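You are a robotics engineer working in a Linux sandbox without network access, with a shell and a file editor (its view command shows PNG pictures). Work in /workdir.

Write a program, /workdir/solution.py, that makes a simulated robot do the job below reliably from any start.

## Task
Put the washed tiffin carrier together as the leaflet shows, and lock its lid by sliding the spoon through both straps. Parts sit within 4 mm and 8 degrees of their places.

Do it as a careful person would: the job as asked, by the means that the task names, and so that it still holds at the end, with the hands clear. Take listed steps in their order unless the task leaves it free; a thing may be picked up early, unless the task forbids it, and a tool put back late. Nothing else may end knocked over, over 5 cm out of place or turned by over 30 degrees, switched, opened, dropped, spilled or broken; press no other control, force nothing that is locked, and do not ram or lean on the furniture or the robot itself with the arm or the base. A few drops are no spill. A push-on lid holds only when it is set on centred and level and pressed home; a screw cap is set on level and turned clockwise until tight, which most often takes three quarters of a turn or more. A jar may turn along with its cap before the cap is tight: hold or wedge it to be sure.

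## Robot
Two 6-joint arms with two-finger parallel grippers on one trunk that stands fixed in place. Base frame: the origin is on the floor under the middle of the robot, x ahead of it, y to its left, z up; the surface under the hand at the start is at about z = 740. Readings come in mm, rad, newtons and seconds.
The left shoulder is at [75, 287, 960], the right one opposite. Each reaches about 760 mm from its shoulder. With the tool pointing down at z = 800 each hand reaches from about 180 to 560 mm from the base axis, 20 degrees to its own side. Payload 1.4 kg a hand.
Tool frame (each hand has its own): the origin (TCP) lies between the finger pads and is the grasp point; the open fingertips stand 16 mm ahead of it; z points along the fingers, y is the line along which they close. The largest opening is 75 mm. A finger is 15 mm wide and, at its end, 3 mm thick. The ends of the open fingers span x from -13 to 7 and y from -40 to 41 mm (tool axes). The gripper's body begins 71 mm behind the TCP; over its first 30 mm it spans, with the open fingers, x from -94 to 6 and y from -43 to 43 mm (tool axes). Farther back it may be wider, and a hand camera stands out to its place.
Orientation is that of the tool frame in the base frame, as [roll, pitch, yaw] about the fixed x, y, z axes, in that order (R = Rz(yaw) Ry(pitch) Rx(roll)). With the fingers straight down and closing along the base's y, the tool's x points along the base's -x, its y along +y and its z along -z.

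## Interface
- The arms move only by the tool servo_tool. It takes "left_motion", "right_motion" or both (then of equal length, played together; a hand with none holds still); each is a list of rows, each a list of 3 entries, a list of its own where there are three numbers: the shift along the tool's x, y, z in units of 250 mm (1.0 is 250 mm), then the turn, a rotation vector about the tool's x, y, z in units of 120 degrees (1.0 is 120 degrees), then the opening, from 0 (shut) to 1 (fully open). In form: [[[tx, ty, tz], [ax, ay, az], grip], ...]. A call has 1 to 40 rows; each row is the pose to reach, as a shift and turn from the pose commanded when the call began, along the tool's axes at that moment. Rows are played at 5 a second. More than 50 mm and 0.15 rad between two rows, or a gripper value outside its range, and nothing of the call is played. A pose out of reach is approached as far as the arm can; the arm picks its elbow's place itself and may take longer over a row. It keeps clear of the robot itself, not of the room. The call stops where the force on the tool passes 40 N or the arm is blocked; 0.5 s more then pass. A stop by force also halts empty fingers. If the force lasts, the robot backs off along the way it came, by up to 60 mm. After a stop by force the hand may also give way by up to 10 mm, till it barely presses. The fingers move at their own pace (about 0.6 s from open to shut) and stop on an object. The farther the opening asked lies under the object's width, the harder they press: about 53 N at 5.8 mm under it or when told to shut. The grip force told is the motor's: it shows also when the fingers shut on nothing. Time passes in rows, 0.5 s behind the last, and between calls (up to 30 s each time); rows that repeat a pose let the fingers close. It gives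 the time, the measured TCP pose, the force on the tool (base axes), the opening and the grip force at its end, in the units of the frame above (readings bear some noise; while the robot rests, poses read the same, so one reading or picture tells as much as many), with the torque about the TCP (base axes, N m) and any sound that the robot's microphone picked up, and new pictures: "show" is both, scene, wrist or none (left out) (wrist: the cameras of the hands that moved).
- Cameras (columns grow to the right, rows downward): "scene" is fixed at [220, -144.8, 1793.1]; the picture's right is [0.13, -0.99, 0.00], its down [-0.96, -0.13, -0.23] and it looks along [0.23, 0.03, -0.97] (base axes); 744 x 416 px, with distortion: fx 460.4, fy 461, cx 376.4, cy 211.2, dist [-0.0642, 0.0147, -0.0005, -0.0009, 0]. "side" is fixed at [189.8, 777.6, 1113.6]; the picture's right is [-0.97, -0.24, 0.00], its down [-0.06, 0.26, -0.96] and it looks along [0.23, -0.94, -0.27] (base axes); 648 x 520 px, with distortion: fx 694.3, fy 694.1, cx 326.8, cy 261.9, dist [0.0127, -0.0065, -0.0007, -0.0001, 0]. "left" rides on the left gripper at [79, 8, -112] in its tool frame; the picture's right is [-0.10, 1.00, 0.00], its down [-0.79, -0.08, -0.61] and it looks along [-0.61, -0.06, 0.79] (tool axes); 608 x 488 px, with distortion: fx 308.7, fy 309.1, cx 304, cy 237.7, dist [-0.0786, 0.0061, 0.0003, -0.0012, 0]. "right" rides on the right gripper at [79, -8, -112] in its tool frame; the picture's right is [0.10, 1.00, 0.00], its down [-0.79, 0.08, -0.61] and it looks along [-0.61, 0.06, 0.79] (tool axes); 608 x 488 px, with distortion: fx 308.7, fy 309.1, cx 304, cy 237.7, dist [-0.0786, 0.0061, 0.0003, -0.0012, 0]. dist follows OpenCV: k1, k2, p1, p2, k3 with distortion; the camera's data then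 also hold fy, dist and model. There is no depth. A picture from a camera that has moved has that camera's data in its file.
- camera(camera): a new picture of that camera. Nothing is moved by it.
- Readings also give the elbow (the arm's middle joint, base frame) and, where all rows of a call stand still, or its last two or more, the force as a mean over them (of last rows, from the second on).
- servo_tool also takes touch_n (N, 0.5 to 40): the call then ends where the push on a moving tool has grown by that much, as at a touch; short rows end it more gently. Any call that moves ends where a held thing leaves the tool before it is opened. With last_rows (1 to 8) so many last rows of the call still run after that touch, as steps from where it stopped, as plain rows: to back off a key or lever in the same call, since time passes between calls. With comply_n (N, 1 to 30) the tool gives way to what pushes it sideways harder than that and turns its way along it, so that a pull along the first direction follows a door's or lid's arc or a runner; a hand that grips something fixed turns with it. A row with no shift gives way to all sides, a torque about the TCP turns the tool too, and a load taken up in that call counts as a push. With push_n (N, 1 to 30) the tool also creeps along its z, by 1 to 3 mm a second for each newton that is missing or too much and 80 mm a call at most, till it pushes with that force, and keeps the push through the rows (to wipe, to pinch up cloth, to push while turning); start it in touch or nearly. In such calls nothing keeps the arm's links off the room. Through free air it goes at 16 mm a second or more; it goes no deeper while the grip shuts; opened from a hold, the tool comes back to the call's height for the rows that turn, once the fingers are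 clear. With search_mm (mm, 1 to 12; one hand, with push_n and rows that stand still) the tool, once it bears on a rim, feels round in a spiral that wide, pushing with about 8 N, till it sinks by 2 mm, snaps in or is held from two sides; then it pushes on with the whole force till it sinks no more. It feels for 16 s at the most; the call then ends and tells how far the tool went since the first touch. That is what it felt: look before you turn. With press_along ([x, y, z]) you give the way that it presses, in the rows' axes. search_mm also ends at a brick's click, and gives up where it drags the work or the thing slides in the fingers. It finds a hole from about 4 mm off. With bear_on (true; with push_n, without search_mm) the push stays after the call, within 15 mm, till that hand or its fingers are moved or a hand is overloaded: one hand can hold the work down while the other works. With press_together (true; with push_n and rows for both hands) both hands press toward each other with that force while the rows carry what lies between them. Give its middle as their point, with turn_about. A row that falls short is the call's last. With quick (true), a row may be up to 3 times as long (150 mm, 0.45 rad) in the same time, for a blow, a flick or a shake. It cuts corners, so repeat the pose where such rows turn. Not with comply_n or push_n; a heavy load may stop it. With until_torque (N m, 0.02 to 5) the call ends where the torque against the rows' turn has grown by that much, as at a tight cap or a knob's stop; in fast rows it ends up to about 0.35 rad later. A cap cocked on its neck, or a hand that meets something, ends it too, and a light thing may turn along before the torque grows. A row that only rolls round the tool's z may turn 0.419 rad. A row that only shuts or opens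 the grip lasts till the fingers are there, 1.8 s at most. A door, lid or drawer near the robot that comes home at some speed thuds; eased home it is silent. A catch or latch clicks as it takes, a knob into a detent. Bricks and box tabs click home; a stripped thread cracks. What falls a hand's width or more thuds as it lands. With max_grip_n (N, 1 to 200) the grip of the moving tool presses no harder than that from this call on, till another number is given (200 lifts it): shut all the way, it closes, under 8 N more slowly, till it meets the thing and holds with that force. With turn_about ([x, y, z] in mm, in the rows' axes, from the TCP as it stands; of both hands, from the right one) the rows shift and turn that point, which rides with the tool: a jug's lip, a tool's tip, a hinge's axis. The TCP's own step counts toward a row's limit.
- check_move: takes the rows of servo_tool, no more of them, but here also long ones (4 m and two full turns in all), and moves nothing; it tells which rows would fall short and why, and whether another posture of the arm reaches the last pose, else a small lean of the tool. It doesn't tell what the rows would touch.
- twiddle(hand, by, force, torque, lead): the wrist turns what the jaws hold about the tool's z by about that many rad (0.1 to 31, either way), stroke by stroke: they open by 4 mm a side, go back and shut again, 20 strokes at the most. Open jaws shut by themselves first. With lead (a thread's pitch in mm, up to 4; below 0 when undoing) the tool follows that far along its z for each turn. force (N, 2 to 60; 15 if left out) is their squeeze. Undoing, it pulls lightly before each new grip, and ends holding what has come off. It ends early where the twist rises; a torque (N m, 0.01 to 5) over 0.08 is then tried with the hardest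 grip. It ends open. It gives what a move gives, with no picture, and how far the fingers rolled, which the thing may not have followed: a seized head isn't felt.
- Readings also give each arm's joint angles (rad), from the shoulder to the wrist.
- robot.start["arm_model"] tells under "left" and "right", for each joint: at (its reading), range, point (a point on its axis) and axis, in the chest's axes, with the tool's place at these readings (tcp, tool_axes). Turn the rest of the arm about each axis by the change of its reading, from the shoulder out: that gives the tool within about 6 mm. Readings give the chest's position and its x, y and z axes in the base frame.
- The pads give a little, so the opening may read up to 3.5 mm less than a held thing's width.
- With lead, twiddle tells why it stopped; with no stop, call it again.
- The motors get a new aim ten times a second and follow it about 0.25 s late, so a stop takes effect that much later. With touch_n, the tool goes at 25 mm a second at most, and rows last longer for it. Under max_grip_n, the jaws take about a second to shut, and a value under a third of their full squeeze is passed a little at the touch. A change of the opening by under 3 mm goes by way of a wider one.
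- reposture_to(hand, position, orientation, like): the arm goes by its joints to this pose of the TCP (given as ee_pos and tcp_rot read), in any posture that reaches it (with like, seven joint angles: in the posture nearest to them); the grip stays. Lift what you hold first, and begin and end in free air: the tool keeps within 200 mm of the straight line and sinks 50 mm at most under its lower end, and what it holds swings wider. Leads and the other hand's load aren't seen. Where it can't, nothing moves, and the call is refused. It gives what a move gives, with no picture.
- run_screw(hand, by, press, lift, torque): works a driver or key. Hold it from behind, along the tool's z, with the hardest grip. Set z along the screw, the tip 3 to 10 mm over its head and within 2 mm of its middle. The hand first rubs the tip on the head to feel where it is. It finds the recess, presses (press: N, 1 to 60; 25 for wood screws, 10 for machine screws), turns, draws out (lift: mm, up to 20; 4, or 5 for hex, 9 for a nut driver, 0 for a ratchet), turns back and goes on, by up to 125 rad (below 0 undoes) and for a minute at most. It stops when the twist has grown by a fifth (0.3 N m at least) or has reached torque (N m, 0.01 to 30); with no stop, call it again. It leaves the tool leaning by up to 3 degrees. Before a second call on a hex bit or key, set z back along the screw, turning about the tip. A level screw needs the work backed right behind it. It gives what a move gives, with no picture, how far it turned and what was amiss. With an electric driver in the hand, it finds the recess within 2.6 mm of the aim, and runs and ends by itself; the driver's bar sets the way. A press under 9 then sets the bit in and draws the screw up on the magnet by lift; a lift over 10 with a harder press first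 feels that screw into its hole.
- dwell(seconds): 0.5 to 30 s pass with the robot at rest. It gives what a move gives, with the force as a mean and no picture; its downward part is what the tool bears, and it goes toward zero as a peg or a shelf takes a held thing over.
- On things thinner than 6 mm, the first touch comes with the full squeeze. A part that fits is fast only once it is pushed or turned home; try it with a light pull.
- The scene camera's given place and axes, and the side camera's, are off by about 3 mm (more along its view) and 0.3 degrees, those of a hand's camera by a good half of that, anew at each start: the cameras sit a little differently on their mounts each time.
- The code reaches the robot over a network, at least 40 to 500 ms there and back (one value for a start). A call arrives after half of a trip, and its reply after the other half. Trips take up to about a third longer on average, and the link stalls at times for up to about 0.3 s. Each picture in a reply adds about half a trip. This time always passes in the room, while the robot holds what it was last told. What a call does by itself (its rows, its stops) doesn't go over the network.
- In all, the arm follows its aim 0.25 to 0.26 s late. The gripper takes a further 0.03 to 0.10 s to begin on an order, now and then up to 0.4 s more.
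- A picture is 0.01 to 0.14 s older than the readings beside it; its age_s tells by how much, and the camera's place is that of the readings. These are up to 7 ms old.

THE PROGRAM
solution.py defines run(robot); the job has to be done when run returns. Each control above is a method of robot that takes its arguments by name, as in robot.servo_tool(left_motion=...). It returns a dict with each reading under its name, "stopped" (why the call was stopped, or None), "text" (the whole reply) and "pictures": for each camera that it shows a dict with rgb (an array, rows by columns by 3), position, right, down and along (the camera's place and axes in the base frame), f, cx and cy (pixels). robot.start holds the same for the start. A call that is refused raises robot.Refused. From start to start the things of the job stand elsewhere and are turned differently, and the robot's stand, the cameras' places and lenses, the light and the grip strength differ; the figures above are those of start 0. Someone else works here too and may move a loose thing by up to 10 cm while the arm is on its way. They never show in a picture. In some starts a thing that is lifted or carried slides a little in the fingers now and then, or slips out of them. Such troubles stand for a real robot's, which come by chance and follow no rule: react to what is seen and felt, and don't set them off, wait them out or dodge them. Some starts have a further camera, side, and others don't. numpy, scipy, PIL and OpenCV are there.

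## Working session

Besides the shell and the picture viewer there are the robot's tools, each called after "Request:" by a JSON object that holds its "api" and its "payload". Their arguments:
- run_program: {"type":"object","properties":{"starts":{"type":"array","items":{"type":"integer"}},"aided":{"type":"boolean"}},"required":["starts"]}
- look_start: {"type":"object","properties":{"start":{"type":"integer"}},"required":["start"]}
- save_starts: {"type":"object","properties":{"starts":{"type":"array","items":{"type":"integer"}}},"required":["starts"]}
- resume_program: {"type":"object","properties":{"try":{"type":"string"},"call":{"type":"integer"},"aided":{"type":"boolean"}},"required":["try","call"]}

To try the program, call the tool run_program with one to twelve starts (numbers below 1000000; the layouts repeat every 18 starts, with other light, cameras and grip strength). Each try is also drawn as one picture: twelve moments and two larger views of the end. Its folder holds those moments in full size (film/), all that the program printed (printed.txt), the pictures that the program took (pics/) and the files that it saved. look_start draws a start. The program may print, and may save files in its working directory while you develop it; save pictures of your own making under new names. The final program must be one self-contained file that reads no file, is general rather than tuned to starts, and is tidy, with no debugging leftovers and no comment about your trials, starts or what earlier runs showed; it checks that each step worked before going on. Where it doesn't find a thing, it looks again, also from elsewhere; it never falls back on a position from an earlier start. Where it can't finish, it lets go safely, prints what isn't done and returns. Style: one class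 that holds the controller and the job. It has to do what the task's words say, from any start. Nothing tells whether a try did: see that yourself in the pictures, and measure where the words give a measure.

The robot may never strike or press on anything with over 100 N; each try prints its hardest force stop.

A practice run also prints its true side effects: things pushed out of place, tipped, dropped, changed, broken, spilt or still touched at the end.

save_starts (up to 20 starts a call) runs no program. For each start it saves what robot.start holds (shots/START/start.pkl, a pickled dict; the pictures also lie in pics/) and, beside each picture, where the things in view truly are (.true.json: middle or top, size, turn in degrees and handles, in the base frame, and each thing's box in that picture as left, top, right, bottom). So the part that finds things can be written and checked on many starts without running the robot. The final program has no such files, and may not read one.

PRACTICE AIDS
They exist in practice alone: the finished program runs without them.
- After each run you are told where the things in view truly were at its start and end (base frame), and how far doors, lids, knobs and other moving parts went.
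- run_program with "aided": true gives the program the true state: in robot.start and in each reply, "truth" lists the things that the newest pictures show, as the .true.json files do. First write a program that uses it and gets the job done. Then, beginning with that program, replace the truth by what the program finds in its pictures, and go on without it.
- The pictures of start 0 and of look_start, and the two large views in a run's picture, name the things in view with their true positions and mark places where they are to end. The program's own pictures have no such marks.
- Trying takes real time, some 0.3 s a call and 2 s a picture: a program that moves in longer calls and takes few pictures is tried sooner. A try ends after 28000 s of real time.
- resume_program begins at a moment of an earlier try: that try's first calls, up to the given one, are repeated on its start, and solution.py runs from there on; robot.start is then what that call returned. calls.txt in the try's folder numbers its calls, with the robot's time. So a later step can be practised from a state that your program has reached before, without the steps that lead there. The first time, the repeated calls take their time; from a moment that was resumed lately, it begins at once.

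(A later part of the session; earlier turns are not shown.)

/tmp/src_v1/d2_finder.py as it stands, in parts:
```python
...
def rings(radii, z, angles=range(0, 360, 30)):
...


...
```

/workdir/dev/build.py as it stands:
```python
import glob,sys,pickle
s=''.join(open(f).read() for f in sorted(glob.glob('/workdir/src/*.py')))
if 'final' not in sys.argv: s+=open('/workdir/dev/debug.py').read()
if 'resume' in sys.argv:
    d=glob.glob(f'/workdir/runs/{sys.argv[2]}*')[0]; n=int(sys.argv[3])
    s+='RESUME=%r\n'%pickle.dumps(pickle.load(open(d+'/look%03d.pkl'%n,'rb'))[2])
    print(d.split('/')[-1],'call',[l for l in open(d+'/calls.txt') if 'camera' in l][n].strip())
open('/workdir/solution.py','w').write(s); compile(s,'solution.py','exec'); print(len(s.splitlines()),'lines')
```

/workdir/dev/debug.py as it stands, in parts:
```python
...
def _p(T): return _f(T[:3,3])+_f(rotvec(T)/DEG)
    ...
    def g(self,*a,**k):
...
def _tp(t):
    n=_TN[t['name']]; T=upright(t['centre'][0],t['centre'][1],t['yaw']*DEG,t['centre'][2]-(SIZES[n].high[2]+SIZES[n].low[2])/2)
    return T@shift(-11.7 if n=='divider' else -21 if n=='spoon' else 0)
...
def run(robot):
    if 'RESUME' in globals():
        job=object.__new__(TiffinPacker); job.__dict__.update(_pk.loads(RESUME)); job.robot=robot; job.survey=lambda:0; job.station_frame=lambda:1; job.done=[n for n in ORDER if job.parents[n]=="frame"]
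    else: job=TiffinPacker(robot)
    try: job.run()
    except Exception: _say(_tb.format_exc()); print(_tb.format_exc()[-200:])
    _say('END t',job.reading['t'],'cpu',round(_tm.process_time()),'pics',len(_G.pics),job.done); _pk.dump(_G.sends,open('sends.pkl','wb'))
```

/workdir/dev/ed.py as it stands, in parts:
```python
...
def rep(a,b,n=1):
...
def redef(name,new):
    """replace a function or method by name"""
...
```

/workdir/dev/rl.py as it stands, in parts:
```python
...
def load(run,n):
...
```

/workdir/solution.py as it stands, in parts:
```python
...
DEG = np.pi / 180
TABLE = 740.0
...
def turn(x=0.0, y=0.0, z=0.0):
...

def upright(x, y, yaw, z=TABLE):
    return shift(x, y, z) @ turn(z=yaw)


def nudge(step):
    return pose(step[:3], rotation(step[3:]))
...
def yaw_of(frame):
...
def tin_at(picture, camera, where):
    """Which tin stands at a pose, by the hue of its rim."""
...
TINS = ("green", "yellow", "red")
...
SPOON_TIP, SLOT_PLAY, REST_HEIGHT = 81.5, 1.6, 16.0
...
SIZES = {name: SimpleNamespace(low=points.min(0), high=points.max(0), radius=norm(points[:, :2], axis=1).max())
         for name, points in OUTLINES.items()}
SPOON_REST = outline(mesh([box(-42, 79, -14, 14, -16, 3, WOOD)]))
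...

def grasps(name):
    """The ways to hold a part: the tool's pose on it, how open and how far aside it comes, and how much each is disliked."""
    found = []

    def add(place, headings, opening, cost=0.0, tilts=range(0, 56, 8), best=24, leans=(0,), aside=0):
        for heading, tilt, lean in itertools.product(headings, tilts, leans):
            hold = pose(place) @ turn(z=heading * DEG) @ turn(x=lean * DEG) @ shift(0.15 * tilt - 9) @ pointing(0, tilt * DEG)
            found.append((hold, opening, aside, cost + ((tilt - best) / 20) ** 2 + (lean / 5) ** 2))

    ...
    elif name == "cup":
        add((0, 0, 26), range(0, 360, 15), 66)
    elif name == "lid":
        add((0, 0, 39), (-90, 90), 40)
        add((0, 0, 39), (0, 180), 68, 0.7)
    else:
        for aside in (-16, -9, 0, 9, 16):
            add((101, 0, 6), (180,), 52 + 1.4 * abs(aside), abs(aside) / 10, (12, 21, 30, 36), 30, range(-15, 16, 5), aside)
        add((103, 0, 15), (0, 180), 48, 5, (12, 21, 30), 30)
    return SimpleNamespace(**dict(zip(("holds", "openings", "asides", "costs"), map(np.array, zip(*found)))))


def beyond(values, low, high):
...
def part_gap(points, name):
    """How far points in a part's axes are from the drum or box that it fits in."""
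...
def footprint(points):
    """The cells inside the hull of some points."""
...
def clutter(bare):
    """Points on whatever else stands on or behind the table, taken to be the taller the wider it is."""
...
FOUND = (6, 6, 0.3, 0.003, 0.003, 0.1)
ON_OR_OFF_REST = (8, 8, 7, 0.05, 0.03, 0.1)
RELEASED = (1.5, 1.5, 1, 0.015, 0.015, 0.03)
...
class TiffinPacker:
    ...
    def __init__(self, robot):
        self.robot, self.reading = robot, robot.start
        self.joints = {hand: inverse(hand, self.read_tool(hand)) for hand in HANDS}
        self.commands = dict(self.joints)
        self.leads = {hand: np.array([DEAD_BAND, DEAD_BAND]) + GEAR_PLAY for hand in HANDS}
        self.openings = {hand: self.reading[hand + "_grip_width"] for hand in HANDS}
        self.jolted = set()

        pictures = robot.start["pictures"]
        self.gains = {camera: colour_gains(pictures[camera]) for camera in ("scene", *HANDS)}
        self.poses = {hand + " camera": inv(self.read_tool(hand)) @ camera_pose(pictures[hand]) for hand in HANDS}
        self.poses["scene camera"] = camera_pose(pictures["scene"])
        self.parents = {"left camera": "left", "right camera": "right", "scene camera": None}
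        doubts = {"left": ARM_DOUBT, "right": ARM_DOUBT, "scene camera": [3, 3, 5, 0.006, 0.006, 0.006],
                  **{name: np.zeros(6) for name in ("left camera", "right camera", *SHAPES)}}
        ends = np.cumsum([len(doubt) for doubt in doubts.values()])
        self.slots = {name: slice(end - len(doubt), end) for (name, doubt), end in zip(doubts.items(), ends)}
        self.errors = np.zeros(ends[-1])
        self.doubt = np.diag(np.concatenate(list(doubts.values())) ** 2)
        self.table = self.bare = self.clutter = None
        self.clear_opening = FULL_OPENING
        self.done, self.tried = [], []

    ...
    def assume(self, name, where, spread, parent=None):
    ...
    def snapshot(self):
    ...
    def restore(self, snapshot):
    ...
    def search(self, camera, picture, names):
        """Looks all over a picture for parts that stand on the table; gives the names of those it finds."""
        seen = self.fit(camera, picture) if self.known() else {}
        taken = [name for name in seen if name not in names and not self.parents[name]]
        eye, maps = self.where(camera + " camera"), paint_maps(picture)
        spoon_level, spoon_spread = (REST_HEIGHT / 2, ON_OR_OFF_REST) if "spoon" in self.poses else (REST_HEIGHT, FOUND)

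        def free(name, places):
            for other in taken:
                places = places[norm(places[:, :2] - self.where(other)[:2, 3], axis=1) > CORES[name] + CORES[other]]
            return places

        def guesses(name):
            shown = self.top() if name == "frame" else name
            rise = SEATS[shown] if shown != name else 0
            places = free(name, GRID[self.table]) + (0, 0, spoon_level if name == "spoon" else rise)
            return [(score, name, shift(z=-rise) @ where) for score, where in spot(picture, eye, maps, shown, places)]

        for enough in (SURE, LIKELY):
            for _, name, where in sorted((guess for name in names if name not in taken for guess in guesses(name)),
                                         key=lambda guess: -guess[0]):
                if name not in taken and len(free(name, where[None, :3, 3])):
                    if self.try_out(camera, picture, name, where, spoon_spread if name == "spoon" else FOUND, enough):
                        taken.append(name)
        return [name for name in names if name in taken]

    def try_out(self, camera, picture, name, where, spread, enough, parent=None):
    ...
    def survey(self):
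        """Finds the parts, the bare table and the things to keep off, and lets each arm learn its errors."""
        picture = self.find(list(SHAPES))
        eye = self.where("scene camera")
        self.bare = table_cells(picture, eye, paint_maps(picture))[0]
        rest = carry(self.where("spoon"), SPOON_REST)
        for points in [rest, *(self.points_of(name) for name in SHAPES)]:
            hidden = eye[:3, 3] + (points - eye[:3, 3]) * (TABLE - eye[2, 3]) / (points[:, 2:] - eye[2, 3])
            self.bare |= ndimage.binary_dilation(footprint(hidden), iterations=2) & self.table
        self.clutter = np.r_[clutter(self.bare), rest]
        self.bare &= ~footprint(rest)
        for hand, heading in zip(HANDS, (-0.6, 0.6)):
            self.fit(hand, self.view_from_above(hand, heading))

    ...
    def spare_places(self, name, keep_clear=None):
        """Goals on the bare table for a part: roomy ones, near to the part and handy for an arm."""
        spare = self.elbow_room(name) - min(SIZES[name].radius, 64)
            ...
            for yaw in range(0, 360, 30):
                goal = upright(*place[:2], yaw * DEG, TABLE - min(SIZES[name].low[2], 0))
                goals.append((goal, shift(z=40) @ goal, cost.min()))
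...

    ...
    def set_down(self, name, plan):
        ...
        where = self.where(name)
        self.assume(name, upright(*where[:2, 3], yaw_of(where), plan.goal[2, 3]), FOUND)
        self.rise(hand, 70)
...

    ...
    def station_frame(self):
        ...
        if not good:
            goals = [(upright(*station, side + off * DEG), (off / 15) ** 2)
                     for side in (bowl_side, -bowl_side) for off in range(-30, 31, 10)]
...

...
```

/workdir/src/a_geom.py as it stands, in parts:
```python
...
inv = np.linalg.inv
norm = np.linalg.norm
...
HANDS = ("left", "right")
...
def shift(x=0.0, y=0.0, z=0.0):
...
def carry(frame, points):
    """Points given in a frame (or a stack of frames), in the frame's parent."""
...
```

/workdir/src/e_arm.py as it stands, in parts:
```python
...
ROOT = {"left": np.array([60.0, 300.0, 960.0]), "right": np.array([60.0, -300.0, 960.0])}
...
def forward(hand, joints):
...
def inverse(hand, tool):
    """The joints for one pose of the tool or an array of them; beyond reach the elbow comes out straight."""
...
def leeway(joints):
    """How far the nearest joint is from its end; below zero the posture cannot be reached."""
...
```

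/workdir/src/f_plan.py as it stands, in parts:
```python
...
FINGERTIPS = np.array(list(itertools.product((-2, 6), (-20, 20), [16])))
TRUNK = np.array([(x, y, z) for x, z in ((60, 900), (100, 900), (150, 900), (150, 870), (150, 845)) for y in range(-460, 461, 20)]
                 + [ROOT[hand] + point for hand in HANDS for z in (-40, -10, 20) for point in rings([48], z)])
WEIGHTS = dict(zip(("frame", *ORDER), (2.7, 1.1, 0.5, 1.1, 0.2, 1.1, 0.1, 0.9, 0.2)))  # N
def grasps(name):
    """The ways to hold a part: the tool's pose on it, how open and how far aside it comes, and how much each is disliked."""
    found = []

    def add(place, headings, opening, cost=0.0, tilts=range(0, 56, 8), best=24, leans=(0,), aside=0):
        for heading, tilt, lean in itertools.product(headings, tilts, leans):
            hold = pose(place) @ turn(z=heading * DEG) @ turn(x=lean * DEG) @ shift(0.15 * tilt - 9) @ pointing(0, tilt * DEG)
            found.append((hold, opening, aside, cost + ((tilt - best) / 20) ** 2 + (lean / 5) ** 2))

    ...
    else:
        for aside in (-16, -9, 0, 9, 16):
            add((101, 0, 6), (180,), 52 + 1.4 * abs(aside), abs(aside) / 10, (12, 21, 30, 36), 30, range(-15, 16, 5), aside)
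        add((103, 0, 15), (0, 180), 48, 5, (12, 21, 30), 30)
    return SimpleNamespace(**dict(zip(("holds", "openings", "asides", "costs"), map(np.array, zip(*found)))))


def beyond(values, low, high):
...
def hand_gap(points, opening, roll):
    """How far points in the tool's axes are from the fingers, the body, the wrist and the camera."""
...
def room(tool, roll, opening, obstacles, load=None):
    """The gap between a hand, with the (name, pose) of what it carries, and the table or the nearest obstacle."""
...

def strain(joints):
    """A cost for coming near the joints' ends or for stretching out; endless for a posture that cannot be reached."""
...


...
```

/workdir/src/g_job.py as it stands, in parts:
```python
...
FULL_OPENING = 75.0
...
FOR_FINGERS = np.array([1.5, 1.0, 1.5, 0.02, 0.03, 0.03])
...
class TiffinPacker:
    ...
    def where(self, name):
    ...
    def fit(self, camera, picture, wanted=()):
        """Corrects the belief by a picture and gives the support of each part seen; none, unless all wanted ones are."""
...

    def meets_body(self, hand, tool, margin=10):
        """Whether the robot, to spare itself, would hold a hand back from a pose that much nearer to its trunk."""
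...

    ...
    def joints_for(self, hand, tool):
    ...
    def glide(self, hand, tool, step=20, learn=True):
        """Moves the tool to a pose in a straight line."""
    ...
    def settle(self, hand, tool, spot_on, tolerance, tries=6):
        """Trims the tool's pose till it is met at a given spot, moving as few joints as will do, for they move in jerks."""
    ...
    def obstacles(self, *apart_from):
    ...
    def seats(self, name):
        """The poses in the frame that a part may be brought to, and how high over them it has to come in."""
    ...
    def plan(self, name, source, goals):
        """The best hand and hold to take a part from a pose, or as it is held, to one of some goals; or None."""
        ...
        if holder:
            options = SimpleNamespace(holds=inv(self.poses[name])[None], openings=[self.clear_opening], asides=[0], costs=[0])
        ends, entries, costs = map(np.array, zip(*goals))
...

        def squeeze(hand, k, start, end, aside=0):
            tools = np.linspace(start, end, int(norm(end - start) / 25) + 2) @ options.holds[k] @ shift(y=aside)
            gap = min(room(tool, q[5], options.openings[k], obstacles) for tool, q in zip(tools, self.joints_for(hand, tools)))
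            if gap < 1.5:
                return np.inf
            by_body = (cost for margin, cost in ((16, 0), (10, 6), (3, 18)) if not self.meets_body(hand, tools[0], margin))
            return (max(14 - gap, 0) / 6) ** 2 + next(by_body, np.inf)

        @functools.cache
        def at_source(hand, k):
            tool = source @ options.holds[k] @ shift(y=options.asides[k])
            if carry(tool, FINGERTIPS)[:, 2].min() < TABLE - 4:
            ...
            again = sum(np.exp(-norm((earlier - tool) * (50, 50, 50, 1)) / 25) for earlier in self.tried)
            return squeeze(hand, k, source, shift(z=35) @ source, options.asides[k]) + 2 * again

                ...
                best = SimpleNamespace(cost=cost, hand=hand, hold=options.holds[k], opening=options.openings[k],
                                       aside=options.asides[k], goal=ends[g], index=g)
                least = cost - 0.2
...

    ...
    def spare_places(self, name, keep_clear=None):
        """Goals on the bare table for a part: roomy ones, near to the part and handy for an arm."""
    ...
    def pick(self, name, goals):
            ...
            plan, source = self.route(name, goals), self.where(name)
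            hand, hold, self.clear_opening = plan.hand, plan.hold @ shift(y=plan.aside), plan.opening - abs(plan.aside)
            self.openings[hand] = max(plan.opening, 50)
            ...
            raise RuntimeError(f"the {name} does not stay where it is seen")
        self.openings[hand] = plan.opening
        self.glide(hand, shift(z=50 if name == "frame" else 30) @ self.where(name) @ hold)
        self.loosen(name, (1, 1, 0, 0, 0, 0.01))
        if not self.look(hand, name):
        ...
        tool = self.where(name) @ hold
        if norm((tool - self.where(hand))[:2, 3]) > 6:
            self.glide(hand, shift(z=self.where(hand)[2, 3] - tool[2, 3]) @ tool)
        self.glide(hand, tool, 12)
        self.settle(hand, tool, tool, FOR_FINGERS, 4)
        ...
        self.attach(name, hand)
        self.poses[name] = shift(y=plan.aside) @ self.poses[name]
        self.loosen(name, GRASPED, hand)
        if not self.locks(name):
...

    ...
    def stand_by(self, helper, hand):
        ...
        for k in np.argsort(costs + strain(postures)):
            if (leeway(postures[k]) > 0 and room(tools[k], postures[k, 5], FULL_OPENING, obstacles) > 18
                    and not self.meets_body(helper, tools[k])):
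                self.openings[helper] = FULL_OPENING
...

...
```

```bash
cd /workdir && D=$(ls -d runs/* | tail -1); cat $D/log.txt | cut -c1-250; python3 - <<E
import glob,pickle,sys
sys.argv=['x']; exec(open('/workdir/dev/rl.py').read())
np.set_printoptions(precision=0)
L=pickle.load(open('/workdir/$D/lim.pkl','rb'))
for T,x,a in sorted(L,key=lambda l:l[2][2]):
    q=inverse('right',T); P=carry(inv(T),TRUNK); g=hand_gap(P,75,q[5]); k=g.argmin()
    print('%.0f'%x,np.array(a),'gap %.0f'%g[k],TRUNK[k],P[k],'roll %.1f'%q[5])
E
```

```text
232 every row is in reach
228 right hand would fall short: row 1 (row 1: the arm would meet the robot's body; short by 7.0 mm and 0.035 rad; no clear posture reaches the last pose from here; it does with the tool turned by [-0.175, 0.175, 0.087] rad about the base axes)
224 right hand would fall short: row 1 (row 1: the arm would meet the robot's body; short by 14.0 mm and 0.07 rad; no clear posture reaches the last pose from here; it does with the tool turned by [-0.175, 0.175, 0.087] rad about the base axes)
220 right hand would fall short: row 1 (row 1: the arm would meet the robot's body; short by 20.0 mm and 0.087 rad; no clear posture reaches the last pose from here; it does with the tool turned by [-0.175, 0.175, 0.087] rad about the base axes)
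216 right hand would fall short: row 1 (row 1: the arm would meet the robot's body; short by 27.0 mm and 0.122 rad; no clear posture reaches the last pose from here; it does with the tool turned by [0.017, 0.227, 0.122] rad about the base axes)
212 right hand would fall short: row 1 (row 1: the arm would meet the robot's body; short by 33.0 mm and 0.157 rad; no clear posture reaches the last pose from here; it does with the tool turned by [-0.349, 0.349, 0.175] rad about the base axes)
208 right hand would fall short: row 1 (row 1: the arm would meet the robot's body; short by 39.0 mm and 0.175 rad; no clear posture reaches the last pose from here; it does with the tool turned by [-0.349, 0.349, 0.175] rad about the base axes)
204 right hand would fall short: row 1 (row 1: the arm would meet the robot's body; short by 44.0 mm and 0.192 rad; no clear posture reaches the last pose from here; it does with the tool turned by [0.017, 0.454, 0.262] rad about the base axes)
200 right hand would fall short: row 1 (row 1: the arm would meet the robot's body; short by 50.0 mm and 0.227 rad; no clear posture reaches the last pose from here; it does with the tool turned by [0.017, 0.454, 0.262] rad about the base axes)
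182 [-185.  871.  -11.   38.   -6.] gap 0 [ 150. -220.  900.] [  4. -43. -34.] roll 1.3
186 [-32. 771. -10.   3.  12.] gap 0 [100. -40. 900.] [  76.    4. -135.] roll 1.2
256 [-312.  849.   -9.   19.    1.] gap 14 [ 108. -300.  950.] [ 107.   -9. -145.] roll 0.1
182 [-113.  873.   -4.   39.   -7.] gap 0 [150. -60. 900.] [  6.  47. -47.] roll 1.3
315 [-118.  804.   -2.   32.    4.] gap 11 [ 150. -140.  870.] [ 102.  -24. -146.] roll 0.7
182 [-97. 861.  -2.  32.  11.] gap 0 [ 150. -160.  900.] [ -1. -55. -58.] roll 1.2
234 [-288.  866.    9.    6.   -1.] gap 12 [ 108. -300.  980.] [ 114.    6. -126.] roll -0.1
182 [-332.  846.   16.    9.   12.] gap 8 [ 150. -300.  900.] [ 14.  50. -48.] roll -0.7
290 [-104.  765.   26.   23.    2.] gap 6 [ 150. -160.  845.] [ 106.   13. -132.] roll 0.3
278 [-68. 804.  41.  37.   8.] gap 0 [ 150. -160.  845.] [ 102.   18. -126.] roll 0.1
273 [-110.  813.   46.   36.   -6.] gap 0 [ 150. -200.  870.] [  88.   20. -136.] roll -0.1
216 [-21. 780.  47.   1.  -4.] gap 0 [ 150. -100.  900.] [ 100.  -15. -121.] roll 0.3
200 [-306.  821.   48.    4.   15.] gap 9 [ 150. -280.  900.] [  9.  73. -64.] roll -0.9
198 [-313.  863.   50.   13.    2.] gap 5 [ 150. -280.  900.] [ -3.  59. -36.] roll -1.0
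214 [-352.  786.   55.   18.   15.] gap 0 [ 150. -460.  870.] [  94.   12. -118.] roll -1.4
213 [-42. 783.  61.   4.  11.] gap 10 [ 150. -140.  900.] [ 109.   30. -120.] roll -0.1
222 [-259.  778.   67.    9.    5.] gap 14 [ 150. -260.  870.] [ 16.  74. -89.] roll -0.9
207 [-33. 831.  75.  24.  14.] gap 4 [150. -40. 900.] [ -3.  68. -59.] roll -0.3
182 [-28. 876.  75.  39.  15.] gap 0 [150.   0. 900.] [-23.  42.   1.] roll -0.2
216 [-39. 828.  76.  32.   5.] gap 2 [150. -60. 900.] [ -5.  65. -75.] roll -0.3
212 [-138.  789.   76.    1.   11.] gap 13 [ 150. -140.  870.] [ 16.  73. -69.] roll -0.5
182 [-151.  875.   77.   22.    9.] gap 0 [ 150. -120.  900.] [-29.  41.  -8.] roll -0.6
201 [-219.  865.   78.   32.   10.] gap 3 [ 150. -220.  900.] [ -4.  55. -28.] roll -1.1
200 [-303.  872.   78.    0.   -1.] gap 1 [ 150. -280.  900.] [-12.  53. -28.] roll -1.1
228 [-221.  823.   78.   18.   -8.] gap 2 [ 150. -220.  900.] [-14.  65. -87.] roll -0.9
222 [-53. 786.  79.  30.   8.] gap 11 [150. -80. 845.] [ 10.  74. -62.] roll -0.4
226 [-139.  817.   80.   30.   -1.] gap 7 [ 150. -160.  900.] [-13.  71. -90.] roll -0.7
226 [-76. 795.  84.  10.   0.] gap 13 [150. -80. 870.] [ -1.  76. -75.] roll -0.5
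182 [-310.  875.   84.   22.   11.] gap 0 [ 150. -280.  900.] [-32.  38.  -7.] roll -1.7
182 [-249.  879.   84.    8.   12.] gap 0 [ 150. -220.  900.] [-28.  38.  -9.] roll -1.1
225 [-66. 822.  86.  45.   0.] gap 7 [ 150. -120.  870.] [  8.  71. -76.] roll -0.6
202 [ -7. 860.  88.  44.  14.] gap 2 [150. -40. 900.] [  7.  59. -43.] roll -0.4
218 [ -4. 788.  88.   8.   5.] gap 10 [150. -20. 845.] [ 12.  72. -52.] roll -0.5
198 [-141.  871.   88.   43.    3.] gap 0 [ 150. -160.  900.] [ -3.  49. -33.] roll -0.9
219 [-68. 828.  89.  12.  -6.] gap 0 [150. -80. 900.] [ -3.  61. -80.] roll -0.5
216 [-235.  809.   90.   44.   10.] gap 12 [ 150. -280.  870.] [ -2.  75. -67.] roll -1.7
210 [-170.  829.   90.    7.    1.] gap 0 [ 150. -180.  900.] [  2.  62. -70.] roll -0.8
219 [-92. 817.  91.  35.   2.] gap 7 [ 150. -120.  870.] [ -8.  71. -57.] roll -0.7
202 [-44. 854.  92.  10.   5.] gap 0 [150. -40. 900.] [-13.  56. -40.] roll -0.5
219 [-263.  789.   92.   40.    4.] gap 10 [ 150. -280.  845.] [-22.  73. -49.] roll -1.9
231 [-29. 774.  93.  31.  -5.] gap 7 [150.  20. 870.] [-98.  70. -60.] roll -0.6
222 [-163.  795.   93.   15.    1.] gap 7 [ 150. -100.  870.] [-83.  70. -54.] roll -0.9
204 [-62. 852.  96.  28.   0.] gap 0 [ 150. -100.  900.] [  6.  58. -57.] roll -0.7
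204 [-62. 850.  96.  41.  11.] gap 4 [ 150. -100.  900.] [ -1.  66. -50.] roll -0.7
222 [-147.  759.   97.    1.    9.] gap 11 [150. -60. 845.] [-95.  75. -74.] roll -0.9
207 [-261.  844.   97.   15.   -3.] gap 0 [ 150. -280.  900.] [ -4.  56. -59.] roll -1.4
213 [-315.  804.   98.   20.    6.] gap 1 [ 150. -260.  900.] [-90.  64. -64.] roll -1.9
231 [-113.  792.   98.   26.   -6.] gap 1 [150. -80. 900.] [-90.  64. -85.] roll -0.9
216 [-163.  756.   98.   44.    6.] gap 10 [ 150. -140.  870.] [-98.  73. -55.] roll -1.4
204 [-189.  849.   99.   21.   12.] gap 8 [ 150. -160.  900.] [-48.  58. -24.] roll -1.2
224 [-198.  784.   99.   42.   -2.] gap 6 [ 150. -200.  900.] [-85.  69. -82.] roll -1.6
207 [-160.  780.   99.   22.   15.] gap 8 [ 150. -120.  870.] [-73.  71. -51.] roll -1.1
213 [-157.  824.   99.   25.   -1.] gap 0 [ 150. -160.  900.] [-40.  61. -67.] roll -1.1
218 [-34. 760. 100.  19.  11.] gap 11 [150.  20. 845.] [-84.  73. -47.] roll -0.8
230 [-70. 755. 101.   2.   9.] gap 15 [150.   0. 845.] [-86.  78. -76.] roll -0.8
219 [-175.  810.  101.    2.    9.] gap 3 [ 150. -100.  900.] [-90.  66. -78.] roll -1.0
207 [-101.  844.  101.    5.    9.] gap 0 [150. -60. 900.] [-55.  56. -43.] roll -0.8
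238 [-81. 785. 101.   3.  -0.] gap 8 [150.   0. 845.] [-99.  71. -56.] roll -0.8
212 [-157.  770.  101.   31.   11.] gap 8 [ 150. -120.  870.] [-87.  71. -51.] roll -1.2
218 [-166.  816.  102.    4.    8.] gap 0 [ 150. -100.  900.] [-83.  64. -71.] roll -1.0
207 [-151.  837.  102.    3.   11.] gap 0 [ 150. -100.  900.] [-65.  56. -50.] roll -1.0
244 [-125.  780.  102.   16.   -6.] gap 10 [150. -80. 870.] [-89.  73. -76.] roll -1.0
226 [-365.  779.  103.    7.   12.] gap 13 [ 150. -300.  870.] [-90.  77. -66.] roll -2.0
220 [-249.  809.  104.   25.   -2.] gap 0 [ 150. -240.  900.] [-63.  63. -73.] roll -1.7
206 [-16. 845. 104.  26.  15.] gap 12 [150.   0. 900.] [-44.  62. -24.] roll -0.8
182 [-234.  880.  104.   31.    7.] gap 1 [ 150. -260.  900.] [  7.  39. -22.] roll -1.7
206 [-71. 838. 105.  42.   9.] gap 9 [ 150. -100.  900.] [-24.  70. -47.] roll -1.0
208 [-16. 774. 106.  40.  11.] gap 10 [150.   0. 870.] [-79.  69. -44.] roll -0.8
218 [-235.  796.  109.   35.    3.] gap 1 [ 150. -220.  900.] [-88.  65. -62.] roll -1.9
207 [-218.  833.  109.   43.    3.] gap 2 [ 150. -220.  900.] [-57.  57. -36.] roll -2.0
```

```bash
cd /workdir && python3 - <<E
import glob,pickle,sys
sys.argv=['x']; exec(open('/workdir/dev/rl.py').read())
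from scipy.optimize import least_squares
np.set_printoptions(precision=1)
L=[l for l in pickle.load(open('/workdir/runs/023_start5/lim.pkl','rb')) if l[1]>183]
def pts(p):
    w,za,zb,cx,cz,cy=p[:6]
    P=[]
    for s in (-1,1):
        c=np.array([(x,s*w,z) for x,z in ((-92,za),(4,za),(4,zb),(-92,zb))]+[(2,s*41,16)])
        for i,k in ((0,1),(1,2),(2,3),(3,0),(0,4),(1,4)): P+=list(np.linspace(c[i],c[k],12))
    for s in (-1,1): P+=list(np.linspace((cx,s*cy,cz+12),(cx,s*cy,cz-12),5))
    return np.array(P)
def res(p):
    P=pts(p); r=[]
    for T,x,a in L:
        Q=carry(T,P); d=np.hypot(np.maximum(Q[:,0]-150,0),np.maximum(beyond(Q[:,2],p[6],p[7]),0))
        d2=np.maximum(norm(Q[:,:2]-ROOT['right'][:2],axis=1)-p[9],0)+np.maximum(900-Q[:,2],0)
        r.append(min(d.min(),d2.min())-p[8])
    return np.array(r)
best=None
for z0 in (760,800,840):
  for z1 in (870,890):
    s=least_squares(res,[60,-55,-85,100,-122,20,z0,z1,15,48],loss='soft_l1',diff_step=1e-3)
    if best is None or s.cost<best.cost: best=s
print(best.x,best.cost); r=res(best.x); print(r.std(),np.sort(r))
for (T,x,a),e in zip(L,r):
    if abs(e)>3: print(x,np.array(a),e)
E
```

```text
[  92.9  -46.7  -84.9  108.8 -123.7   11.4  760.   885.6   -0.    64.8] 2.0046186932631826e-12
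5.293955920339377e-23 [0. 0. 0. 0. 0. 0. 0. 0. 0. 0. 0. 0. 0. 0. 0. 0. 0. 0. 0. 0. 0. 0. 0. 0. 0. 0. 0. 0. 0. 0. 0. 0. 0. 0. 0. 0. 0. 0. 0. 0. 0. 0. 0. 0. 0. 0. 0. 0. 0. 0. 0. 0. 0. 0. 0. 0. 0. 0. 0. 0. 0.]
```

```bash
cd /workdir && cat > /tmp/fitb.py <<E
import glob,pickle,sys
sys.argv=['x']; exec(open('/workdir/dev/rl.py').read())
from scipy.optimize import least_squares
np.set_printoptions(precision=1)
L=[l for l in pickle.load(open('/workdir/runs/023_start5/lim.pkl','rb')) if l[1]>183]
def pts(p):
    w,za,zb,cx,cz,cy=p[:6]
    P=[]
    for s in (-1,1):
        c=np.array([(x,s*w,z) for x,z in ((-92,za),(4,za),(4,zb),(-92,zb))]+[(2,s*41,16)])
        for i,k in ((0,1),(1,2),(2,3),(3,0),(0,4),(1,4)): P+=list(np.linspace(c[i],c[k],12))
    for s in (-1,1): P+=list(np.linspace((cx,s*cy,cz+12),(cx,s*cy,cz-12),5))
    return np.array(P)
def res(p):
    P=pts(p); r=[]
    for T,x,a in L:
        Q=carry(T,P); u,v=Q[:,0]-150,beyond(Q[:,2],p[6],p[7]); d=np.hypot(np.maximum(u,0),np.maximum(v,0))+np.minimum(np.maximum(u,v),0)
        d2=norm(Q[:,:2]-ROOT['right'][:2],axis=1)-p[8]+np.maximum(900-Q[:,2],0)
        r.append(min(d.min(),d2.min())-M)
    return np.array(r)
for M in (8,15,22):
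  best=None
  for z0 in (760,800,840):
   for z1 in (870,890):
    s=least_squares(res,[75-M,-55,-85,100,-122,20,z0,z1,48],loss='soft_l1',diff_step=1e-3)
    if best is None or s.cost<best.cost: best=s
  print(M,best.x,best.cost); r=res(best.x); print(r.std())
  for (T,x,a),e in zip(L,r):
    if abs(e)>3: print(x,np.array(a),e)
E
python3 /tmp/fitb.py
```

```text
8 [  66.6  -60.2 -118.   103.4 -120.8   -0.   833.4  855.    50.3] 48.151679724936756
1.744139904290935
198.0 [-313.3  862.9   50.4   13.5    1.7] 5.421603896391055
213.0 [-41.7 783.4  61.    3.8  11.2] 4.13850856725503
199.5 [-306.2  820.8   48.     4.    14.6] 4.148001234232096
186.0 [-32.2 770.9 -10.4   3.2  12. ] 3.0447387664627836
214.5 [-352.   785.8   54.7   17.7   14.8] -4.518878946713627
205.5 [-15.8 844.6 104.4  25.9  14.6] 3.1488962949467236
15 [  67.1  -70.  -100.7  103.5 -125.    -0.4  864.1  844.9   42.3] 35.60384158938854
1.3695544595190947
213.0 [-41.7 783.4  61.    3.8  11.2] 3.3085697904773106
22 [  85.4  -97.8 -105.6  103.6 -129.2   -6.7  877.5  839.4   33.1] 38.22932476641949
1.4152623142609173
217.5 [-234.9  795.7  109.2   35.2    3.2] 3.2467989111946096
```

```bash
cd /workdir && python3 - <<'E'
exec(open('dev/ed.py').read())
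rep('''    """The ways to hold a part: the tool's pose on it, how open and how far aside it comes, and how much each is disliked."""''','''    """The ways to hold a part: the tool's pose on it, the opening to come with, and how much each is disliked."""''')
rep("best=24, leans=(0,), aside=0):","best=24, leans=(0,)):")
rep("found.append((hold, opening, aside, cost","found.append((hold, opening, cost")
rep('''        for aside in (-16, -9, 0, 9, 16):
            add((101, 0, 6), (180,), 52 + 1.4 * abs(aside), abs(aside) / 10, (12, 21, 30, 36), 30, range(-15, 16, 5), aside)
''','''        for opening, cost in ((52, 0), (46, 0.7), (41, 2)):
            add((101, 0, 7), (180,), opening, cost, (12, 21, 30, 36), 30, range(-12, 13, 4))
''')
rep('("holds", "openings", "asides", "costs")','("holds", "openings", "costs")')
rep(" asides=[0],","")
rep('''        def squeeze(hand, k, start, end, aside=0):
            tools = np.linspace(start, end, int(norm(end - start) / 25) + 2) @ options.holds[k] @ shift(y=aside)
            gap = min(room(tool, q[5], options.openings[k], obstacles) for tool, q in zip(tools, self.joints_for(hand, tools)))
            if gap < 1.5:
                return np.inf
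            by_body = (cost for margin, cost in ((16, 0), (10, 6), (3, 18)) if not self.meets_body(hand, tools[0], margin))
            return (max(14 - gap, 0) / 6) ** 2 + next(by_body, np.inf)
''','''        def squeeze(hand, k, start, end):
            tools = np.linspace(start, end, int(norm(end - start) / 25) + 2) @ options.holds[k]
            postures, opening = self.joints_for(hand, tools), options.openings[k]
            gap = min(room(tool, joints[5], opening, obstacles) for tool, joints in zip(tools, postures))
            slack = min(trunk_slack(hand, joints, opening) for joints in postures)
            return (max(14 - gap, 0) / 6) ** 2 + (max(15 - slack, 0) / 3) ** 2 if min(gap, slack) > 1.5 else np.inf
''')
rep("tool = source @ options.holds[k] @ shift(y=options.asides[k])","tool = source @ options.holds[k]")
rep(", options.asides[k]) + 2 * again",") + 2 * again")
rep("aside=options.asides[k], goal","goal")
rep("plan.hand, plan.hold @ shift(y=plan.aside), plan.opening - abs(plan.aside)","plan.hand, plan.hold, plan.opening")
rep('''        self.poses[name] = shift(y=plan.aside) @ self.poses[name]
''','')
redef('meets_body','')
rep('''            if (leeway(postures[k]) > 0 and room(tools[k], postures[k, 5], FULL_OPENING, obstacles) > 18
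                    and not self.meets_body(helper, tools[k])):''','''            if (leeway(postures[k]) > 0 and room(tools[k], postures[k, 5], FULL_OPENING, obstacles) > 18
                    and trunk_slack(helper, postures[k], FULL_OPENING) > 14):''')
rep('''TRUNK = np.array([(x, y, z) for x, z in ((60, 900), (100, 900), (150, 900), (150, 870), (150, 845)) for y in range(-460, 461, 20)]
                 + [ROOT[hand] + point for hand in HANDS for z in (-40, -10, 20) for point in rings([48], z)])''',
'''TRUNK = np.array([(x, y, z) for x, z in ((60, 860), (105, 860), (150, 860), (150, 833)) for y in range(-460, 461, 12)]
                 + [ROOT[hand] + point for hand in HANDS for z in range(-80, 21, 25) for point in rings([48], z)])''')
rep('''def strain(joints):''','''def trunk_slack(hand, joints, opening):
    """By how much the robot, which spares its own trunk, would let a hand come nearer to it."""
    return hand_gap(carry(inv(forward(hand, joints)), TRUNK), opening, joints[5]).min() - 11


def strain(joints):''')
E
python3 - <<E
import glob,pickle,sys
sys.argv=['x']; exec(open('/workdir/dev/rl.py').read())
np.set_printoptions(precision=0)
L=[l for l in pickle.load(open('/workdir/runs/023_start5/lim.pkl','rb')) if l[1]>183]
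r=np.array([trunk_slack('right',inverse('right',T),75) for T,x,a in L]); print(np.sort(r))
for (T,x,a),e in zip(L,r):
    if abs(e)>4: print(x,np.array(a),e)
E
```

```text
[-11. -11. -11.  -7.  -5.  -5.  -5.  -4.  -4.  -4.  -3.  -3.  -3.  -3.  -3.  -3.  -3.  -3.  -2.  -2.  -2.  -2.  -2.  -2.  -2.  -2.  -2.  -2.  -2.  -1.  -1.  -1.  -1.  -1.  -1.  -1.  -1.  -1.  -1.
  -1.  -1.  -1.  -0.  -0.   0.   0.   0.   0.   0.   1.   1.   1.   1.   1.   1.   1.   2.   2.   2.   2.   3.]
198.0 [-141.  871.   88.   43.    3.] -4.60670642167537
273.0 [-110.  813.   46.   36.   -6.] -11.0
228.0 [-221.  823.   78.   18.   -8.] -5.32784602637824
231.0 [-113.  792.   98.   26.   -6.] -5.159609547926265
214.5 [-352.  786.   55.   18.   15.] -11.0
289.5 [-104.  765.   26.   23.    2.] -7.246360114439529
277.5 [-68. 804.  41.  37.   8.] -11.0
```

```bash
cd /workdir && python3 - <<'E'
exec(open('dev/ed.py').read())
rep('''        self.openings[hand] = plan.opening
        self.glide(hand, shift(z=50 if name == "frame" else 30) @ self.where(name) @ hold)
''','''        self.openings[hand], above = plan.opening, shift(z=50 if name == "frame" else 30)
        self.glide(hand, above @ self.where(name) @ hold)
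''')
rep('''        if norm((tool - self.where(hand))[:2, 3]) > 6:
            self.glide(hand, shift(z=self.where(hand)[2, 3] - tool[2, 3]) @ tool)
''','''        self.settle(hand, above @ tool, above @ tool, FOR_FINGERS * (3, 2, 4, 3, 3, 3), 2)
''')
E
python3 dev/build.py resume 021_start5 12; grep -n camera runs/021_start5/calls.txt | tail -8; head -3 runs/021_start5/calls.txt
```

```text
021_start5 call 61 140.0 s camera
1672 lines
443:443 747.6 s camera
478:478 761.0 s camera
487:487 779.3 s camera
489:489 781.5 s camera
507:507 790.3 s camera
525:525 797.9 s camera
543:543 805.5 s camera
561:561 813.1 s camera
1 4.6 s servo_tool
2 8.7 s servo_tool
3 10.0 s dwell
```

Request:
{"api": "resume_program", "payload": {"try": "021_start5", "call": 507, "aided": true}}

```text
start 5: the program ran to its end; ended at 812 s after 14 calls; force stops 0; side effects: none; picture: runs/024_start5/film.png
truly, at the start (base frame, mm): tiffin frame middle [446.0, 0.0, 820.0], turned -90.0 degrees; green tin middle [290.0, -231.0, 763.0], turned -58.0 degrees; yellow tin middle [495.0, 237.0, 763.0], turned -107.0 degrees; red tin middle [286.0, 284.0, 763.0], turned 114.0 degrees; rice rack middle [322.0, 88.0, 755.0], turned -98.0 degrees; divider middle [309.0, -67.0, 755.0], turned 8.0 degrees; sauce cup middle [540.0, 32.0, 754.0], turned 100.0 degrees; tiffin lid middle [476.0, -168.0, 762.0], turned -2.0 degrees; long spoon middle [225.0, -4.0, 757.0], turned -94.0 degrees; spoon rest middle [225.0, -1.0, 748.0], turned -94.0 degrees; new washer middle [341.0, 425.0, 759.0], turned -90.0 degrees; knurled headgear middle [426.0, 415.0, 778.0], turned -90.0 degrees; thumb nut middle [256.0, 430.0, 748.0], turned -90.0 degrees; tiffin leaflet middle [685.0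, 0.0, 873.0], turned -90.0 degrees
truly, at the end (base frame, mm): tiffin frame middle [446.0, 0.0, 820.0], turned -90.0 degrees; green tin middle [445.0, 0.0, 767.0], turned 90.0 degrees; yellow tin middle [447.0, 0.0, 809.0], turned -90.0 degrees; red tin middle [445.0, -1.0, 851.0], turned -90.0 degrees; tiffin lid middle [447.0, 1.0, 890.0], turned -90.0 degrees; long spoon middle [371.0, -176.0, 743.0], turned 30.0 degrees; spoon rest middle [225.0, -1.0, 748.0], turned -94.0 degrees; thumb nut middle [256.0, 430.0, 748.0], turned -90.0 degrees; cross handle middle [261.0, 675.0, 746.0], turned -75.0 degrees; new washer middle [341.0, 425.0, 759.0], turned -90.0 degrees; knurled headgear middle [426.0, 415.0, 778.0], turned -90.0 degrees
Trying again: no way to bring the spoon to its place.
Trying again: no way to bring the spoon to its place.
Trying again: no way to bring the spoon to its place.
Trying again: no way to bring the spoon to its place.
Trying again: no way to bring the spoon to its place.
Trying again: no way to bring the spoon to its place.
Trying again: no way to bring the spoon to its place.
Trying again: no way to bring the spoon to its place.
Stopped: the spoon could not be put in its place. Not done: spoon.
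```

```bash
cd /workdir; cat $(ls -d runs/* | tail -1)/log.txt | cut -c1-170 | head -60
```

```text
> install spoon c0 t790
 > pick spoon  c0 t790
  plan spoon None 0.0s
  plan spoon None 0.0s
  !! no way to bring the spoon to its place
> recover c0 t790
 fit#0 scene OK fra:175/81/82 spo:57/88/87
> install spoon c2 t792
 > pick spoon  c2 t792
  plan spoon None 0.0s
  plan spoon None 0.1s
  !! no way to bring the spoon to its place
> recover c2 t792
 fit#1 scene OK fra:174/80/82 spo:57/88/87
> install spoon c4 t796
 > pick spoon  c4 t796
  plan spoon None 0.0s
  plan spoon None 0.0s
  !! no way to bring the spoon to its place
> recover c4 t796
 fit#2 scene OK fra:175/81/82 spo:57/88/87
> install spoon c6 t799
 > pick spoon  c6 t799
  plan spoon None 0.0s
  plan spoon None 0.0s
  !! no way to bring the spoon to its place
> recover c6 t799
 fit#3 scene OK fra:172/81/83 spo:57/88/87
> install spoon c8 t802
 > pick spoon  c8 t802
  plan spoon None 0.0s
  plan spoon None 0.0s
  !! no way to bring the spoon to its place
> recover c8 t802
 fit#4 scene OK fra:175/80/82 spo:57/88/88
> install spoon c10 t805
 > pick spoon  c10 t805
  plan spoon None 0.0s
  plan spoon None 0.0s
  !! no way to bring the spoon to its place
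> recover c10 t805
 fit#5 scene OK fra:178/80/82 spo:57/88/87
> install spoon c12 t808
 > pick spoon  c12 t808
  plan spoon None 0.0s
  plan spoon None 0.1s
  !! no way to bring the spoon to its place
> recover c12 t808
 fit#6 scene OK fra:175/80/82 spo:57/88/87
> install spoon c14 t811
 > pick spoon  c14 t811
  plan spoon None 0.0s
  plan spoon None 0.0s
  !! no way to bring the spoon to its place
END t 811.4 cpu 12 pics 7 ['green', 'rack', 'yellow', 'divider', 'red', 'cup', 'lid']
```

```bash
cd /workdir && cat > /tmp/a.py <<E
import glob,pickle,sys
sys.argv=['x']; exec(open('/workdir/dev/rl.py').read())
j,c,p,tr=load('024_start5',0); j.fit(c,p)
S=j.where('spoon'); print(_p(S),tr['spoon'])
o=grasps('spoon'); obs=j.obstacles('spoon')
for h in HANDS:
  for k in range(len(o.costs)-6,len(o.costs)):
    T=S@o.holds[k]; q=j.joints_for(h,T); print(h,k,q,leeway(q),room(T,q[5],48,obs),trunk_slack(h,q,48),carry(T,FINGERTIPS)[:,2].min())
sp=j.spare_places('spoon')
for g in sp[:72]:
    pl=j.plan('spoon',g[0],j.seats('spoon'))
    if pl: print(_p(g[0]),g[2],pl.cost)
E
python3 /tmp/a.py
```

```text
[353.3 -188.0 749.1][-0.1 -0.7 30.3] {'name': 'long spoon', 'centre': [371.0, -176.0, 743.0], 'size': [206.0, 33.0, 8.0], 'yaw': 30.0, 'tilt': 1, 'foot_top_z': [737.0, 748.0]}
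left 84 [-0.83  1.48  0.24  1.4  -0.21 -1.38] -0.2458264869880921 0.0 132.07378127214156 748.1461920229714
left 85 [-0.88  1.48  0.24  1.38 -0.37 -1.42] -0.24581498083633255 0.0 126.80025603337853 748.0030769393625
left 86 [-0.92  1.48  0.24  1.37 -0.53 -1.45] -0.24581078007480675 0.0 121.79233991181951 748.280642137272
left 87 [-0.85  1.48  0.24  1.48  0.19  1.75] -0.24587716451541192 8.675656622230802 160.0776701733458 748.3714693286025
left 88 [-0.8   1.48  0.24  1.53  0.34  1.8 ] -0.2459062562084991 2.1134132542406356 162.02954298767125 748.1352884982687
left 89 [-0.76  1.49  0.24  1.59  0.49  1.87] -0.2459432538380574 0.0 162.7868343425284 748.3198633380713
right 84 [ 0.41  0.73  1.7   0.48 -0.05 -0.06] 1.058364532347385 0.0 153.20523292593 748.1461920229714
right 85 [ 0.4   0.64  1.9   0.22 -0.07 -0.07] 0.9970632918930677 0.0 143.3256904912253 748.0030769393625
right 86 [ 0.39  0.57  2.08 -0.05 -0.09 -0.06] 0.817160650376382 0.0 135.1110595272978 748.280642137272
right 87 [0.41 0.81 1.56 0.96 0.   3.08] -1.0161952604198774 8.675656622230802 190.06278430444334 748.3714693286025
right 88 [0.41 0.94 1.32 1.22 0.02 3.09] -1.026720284095298 2.1134132542406356 198.72895611648278 748.1352884982687
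right 89 [0.42 1.11 1.03 1.5  0.03 3.1 ] -1.0384225453428177 0.0 207.91350057327637 748.3198633380713
[356.0 -188.0 743.0][0.0 0.0 120.0] 0.033390072014667815 5.412215471982722
[356.0 -188.0 743.0][-0.0 -0.0 -120.0] 0.033390072014667815 5.006804299887362
[356.0 -188.0 743.0][-0.0 -0.0 -90.0] 0.033390072014667815 5.004728577922795
[356.0 -188.0 743.0][0.0 0.0 -60.0] 0.033390072014667815 6.9710313749367
[336.0 -120.0 743.0][0.0 0.0 120.0] 0.17904430431506094 7.032346167316503
[336.0 -120.0 743.0][-0.0 -0.0 -120.0] 0.17904430431506094 5.224717401539278
[336.0 -120.0 743.0][-0.0 -0.0 -90.0] 0.17904430431506094 5.015799502794834
[336.0 -120.0 743.0][0.0 0.0 -60.0] 0.17904430431506094 5.316577753428229
[404.0 -240.0 743.0][0.0 0.0 120.0] 0.18301343117534388 5.177612354953405
[404.0 -240.0 743.0][0.0 0.0 150.0] 0.18301343117534388 5.671804490259998
[404.0 -240.0 743.0][0.0 0.0 180.0] 0.18301343117534388 10.759717017763894
[404.0 -240.0 743.0][-0.0 -0.0 -150.0] 0.18301343117534388 5.211796167684878
[404.0 -240.0 743.0][-0.0 -0.0 -120.0] 0.18301343117534388 5.001991286081707
[404.0 -240.0 743.0][-0.0 -0.0 -90.0] 0.18301343117534388 5.001941653146038
[424.0 -168.0 743.0][0.0 0.0 150.0] 0.18790264775214724 5.069082542870823
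[424.0 -168.0 743.0][0.0 0.0 180.0] 0.18790264775214724 5.342737456371185
[424.0 -168.0 743.0][-0.0 -0.0 -150.0] 0.18790264775214724 5.0483401969781125
[424.0 -168.0 743.0][-0.0 -0.0 -120.0] 0.18790264775214724 5.014869634388309
[424.0 -168.0 743.0][-0.0 -0.0 -90.0] 0.18790264775214724 5.023330949974378
[424.0 -168.0 743.0][0.0 0.0 -60.0] 0.18790264775214724 6.519585615918811
[472.0 -220.0 743.0][0.0 0.0 120.0] 0.3656789447489233 7.151961394621178
[472.0 -220.0 743.0][0.0 0.0 150.0] 0.3656789447489233 5.134683925976073
[472.0 -220.0 743.0][0.0 0.0 180.0] 0.3656789447489233 5.096719118357525
[472.0 -220.0 743.0][-0.0 -0.0 -150.0] 0.3656789447489233 5.014597839784149
[472.0 -220.0 743.0][-0.0 -0.0 -120.0] 0.3656789447489233 5.005478790940744
[472.0 -220.0 743.0][-0.0 -0.0 -90.0] 0.3656789447489233 5.004724602587788
[320.0 -48.0 743.0][-0.0 -0.0 -120.0] 0.45083081745183967 5.921154676904531
[320.0 -48.0 743.0][-0.0 -0.0 -90.0] 0.45083081745183967 5.045207892011306
[320.0 -48.0 743.0][0.0 0.0 -60.0] 0.45083081745183967 5.038104498204719
```

```bash
cd /workdir && python3 - <<'E'
exec(open('dev/ed.py').read())
rep('''        add((103, 0, 15), (0, 180), 48, 5, (12, 21, 30), 30)
''','''        add((103, 0, 15), (0, 180), 48, 5, (12, 21, 30), 30)
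        for x in (15, 55):
            add((x, 0, 15), (0, 180), 24, 6, (0, 10, 20), 10)
''')
rep('''def grasps(name):''','''def on_table(name, x, y, yaw):
    return upright(x, y, yaw) @ (shift(z=1.4) @ turn(y=-0.016) if name == "spoon" else np.eye(4))


def grasps(name):''')
rep("goal = upright(*place[:2], yaw * DEG, TABLE - min(SIZES[name].low[2], 0))","goal = on_table(name, *place[:2], yaw * DEG)")
rep("self.assume(name, upright(*where[:2, 3], yaw_of(where), plan.goal[2, 3]), FOUND)","self.assume(name, on_table(name, *where[:2, 3], yaw_of(where)), FOUND)")
rep('''def upright(x, y, yaw, z=TABLE):
    return shift(x, y, z) @ turn(z=yaw)


''','')
rep("    return upright(x, y, yaw) @ (shift","    return shift(x, y, TABLE) @ turn(z=yaw) @ (shift")
rep('(upright(*station, side + off * DEG)','(on_table("frame", *station, side + off * DEG)')
rep("T=upright(t['centre'][0],t['centre'][1],t['yaw']*DEG,t['centre'][2]-(SIZES[n].high[2]+SIZES[n].low[2])/2)","T=shift(t['centre'][0],t['centre'][1],t['centre'][2]-(SIZES[n].high[2]+SIZES[n].low[2])/2)@turn(z=t['yaw']*DEG)")
rep('''        spoon_level, spoon_spread = (REST_HEIGHT / 2, ON_OR_OFF_REST) if "spoon" in self.poses else (REST_HEIGHT, FOUND)
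''','')
rep('(0, 0, spoon_level if name == "spoon" else rise)','(0, 0, REST_HEIGHT if name == "spoon" else rise)')
rep('''                if name not in taken and len(free(name, where[None, :3, 3])):
                    if self.try_out(camera, picture, name, where, spoon_spread if name == "spoon" else FOUND, enough):
                        taken.append(name)
        return [name for name in names if name in taken]
''','''                if name not in taken and len(free(name, where[None, :3, 3])) and self.try_out(camera, picture, name, where, enough):
                    taken.append(name)
        return [name for name in names if name in taken]
''')
redef('try_out','''
    def try_out(self, camera, picture, name, where, enough):
        """Keeps a guess at a part's pose if the picture bears it out well enough."""
        before, spread = self.snapshot(), FOUND
        if name == "frame" and name in self.poses and where[:2, 0] @ self.where(name)[:2, 0] < 0:
            where = where @ turn(z=np.pi)
        if name == "spoon" and self.rest is not None:
            if part_gap(carry(inv(where), self.rest), name).min() > 0:
                where = on_table(name, *where[:2, 3], yaw_of(where))
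            else:
                where, spread = shift(z=-4) @ where, BY_REST
        self.assume(name, where, spread)
        if (self.fit(camera, picture, [name]).get(name, 0) > enough
                and (name not in TINS or tin_at(picture, self.where(camera + " camera"), self.where(name)) == name)):
            return True
        self.restore(before)
        return False
''')
rep("ON_OR_OFF_REST = (8, 8, 7, 0.05, 0.03, 0.1)","BY_REST = (8, 8, 6, 0.05, 0.05, 0.1)")
rep("self.table = self.bare = self.clutter = None","self.table = self.bare = self.clutter = self.rest = None")
rep('''        rest = carry(self.where("spoon"), SPOON_REST)
        for points in [rest,''','''        self.rest = carry(self.where("spoon"), SPOON_REST)
        for points in [self.rest,''')
rep('''np.r_[clutter(self.bare), rest]
        self.bare &= ~footprint(rest)''','''np.r_[clutter(self.bare), self.rest]
        self.bare &= ~footprint(self.rest)''')
E
python3 dev/build.py resume 021_start5 12; sed -i 's/job.survey=lambda:0;/job.rest=job.clutter[-len(SPOON_REST):]; job.survey=lambda:job.find(["spoon"]);/' solution.py
```

```text
021_start5 call 61 140.0 s camera
1677 lines
```

Request:
{"api": "resume_program", "payload": {"try": "021_start5", "call": 507, "aided": true}}

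```text
start 5: the program ran to its end; ended at 1101 s after 176 calls; force stops 0; side effects: none; picture: runs/025_start5/film.png
truly, at the start (base frame, mm): tiffin frame middle [446.0, 0.0, 820.0], turned -90.0 degrees; green tin middle [290.0, -231.0, 763.0], turned -58.0 degrees; yellow tin middle [495.0, 237.0, 763.0], turned -107.0 degrees; red tin middle [286.0, 284.0, 763.0], turned 114.0 degrees; rice rack middle [322.0, 88.0, 755.0], turned -98.0 degrees; divider middle [309.0, -67.0, 755.0], turned 8.0 degrees; sauce cup middle [540.0, 32.0, 754.0], turned 100.0 degrees; tiffin lid middle [476.0, -168.0, 762.0], turned -2.0 degrees; long spoon middle [225.0, -4.0, 757.0], turned -94.0 degrees; spoon rest middle [225.0, -1.0, 748.0], turned -94.0 degrees; new washer middle [341.0, 425.0, 759.0], turned -90.0 degrees; knurled headgear middle [426.0, 415.0, 778.0], turned -90.0 degrees; thumb nut middle [256.0, 430.0, 748.0], turned -90.0 degrees; tiffin leaflet middle [685.0, 0.0, 873.0], turned -90.0 degrees
truly, at the end (base frame, mm): tiffin frame middle [448.0, 13.0, 820.0], turned -87.0 degrees; green tin middle [447.0, 13.0, 767.0], turned 93.0 degrees; yellow tin middle [449.0, 13.0, 809.0], turned -87.0 degrees; red tin middle [448.0, 13.0, 851.0], turned -87.0 degrees; tiffin lid middle [449.0, 15.0, 890.0], turned -87.0 degrees; long spoon middle [448.0, -7.0, 881.0], turned -87.0 degrees; spoon rest middle [225.0, -1.0, 748.0], turned -94.0 degrees; thumb nut middle [256.0, 430.0, 748.0], turned -90.0 degrees; cross handle middle [261.0, 675.0, 746.0], turned -75.0 degrees; new washer middle [341.0, 425.0, 759.0], turned -90.0 degrees; knurled headgear middle [426.0, 415.0, 778.0], turned -90.0 degrees; scrap tray middle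 [391.0, 715.0, 753.0], turned -88.0 degrees
Trying again: the spoon does not go into the slot.
```

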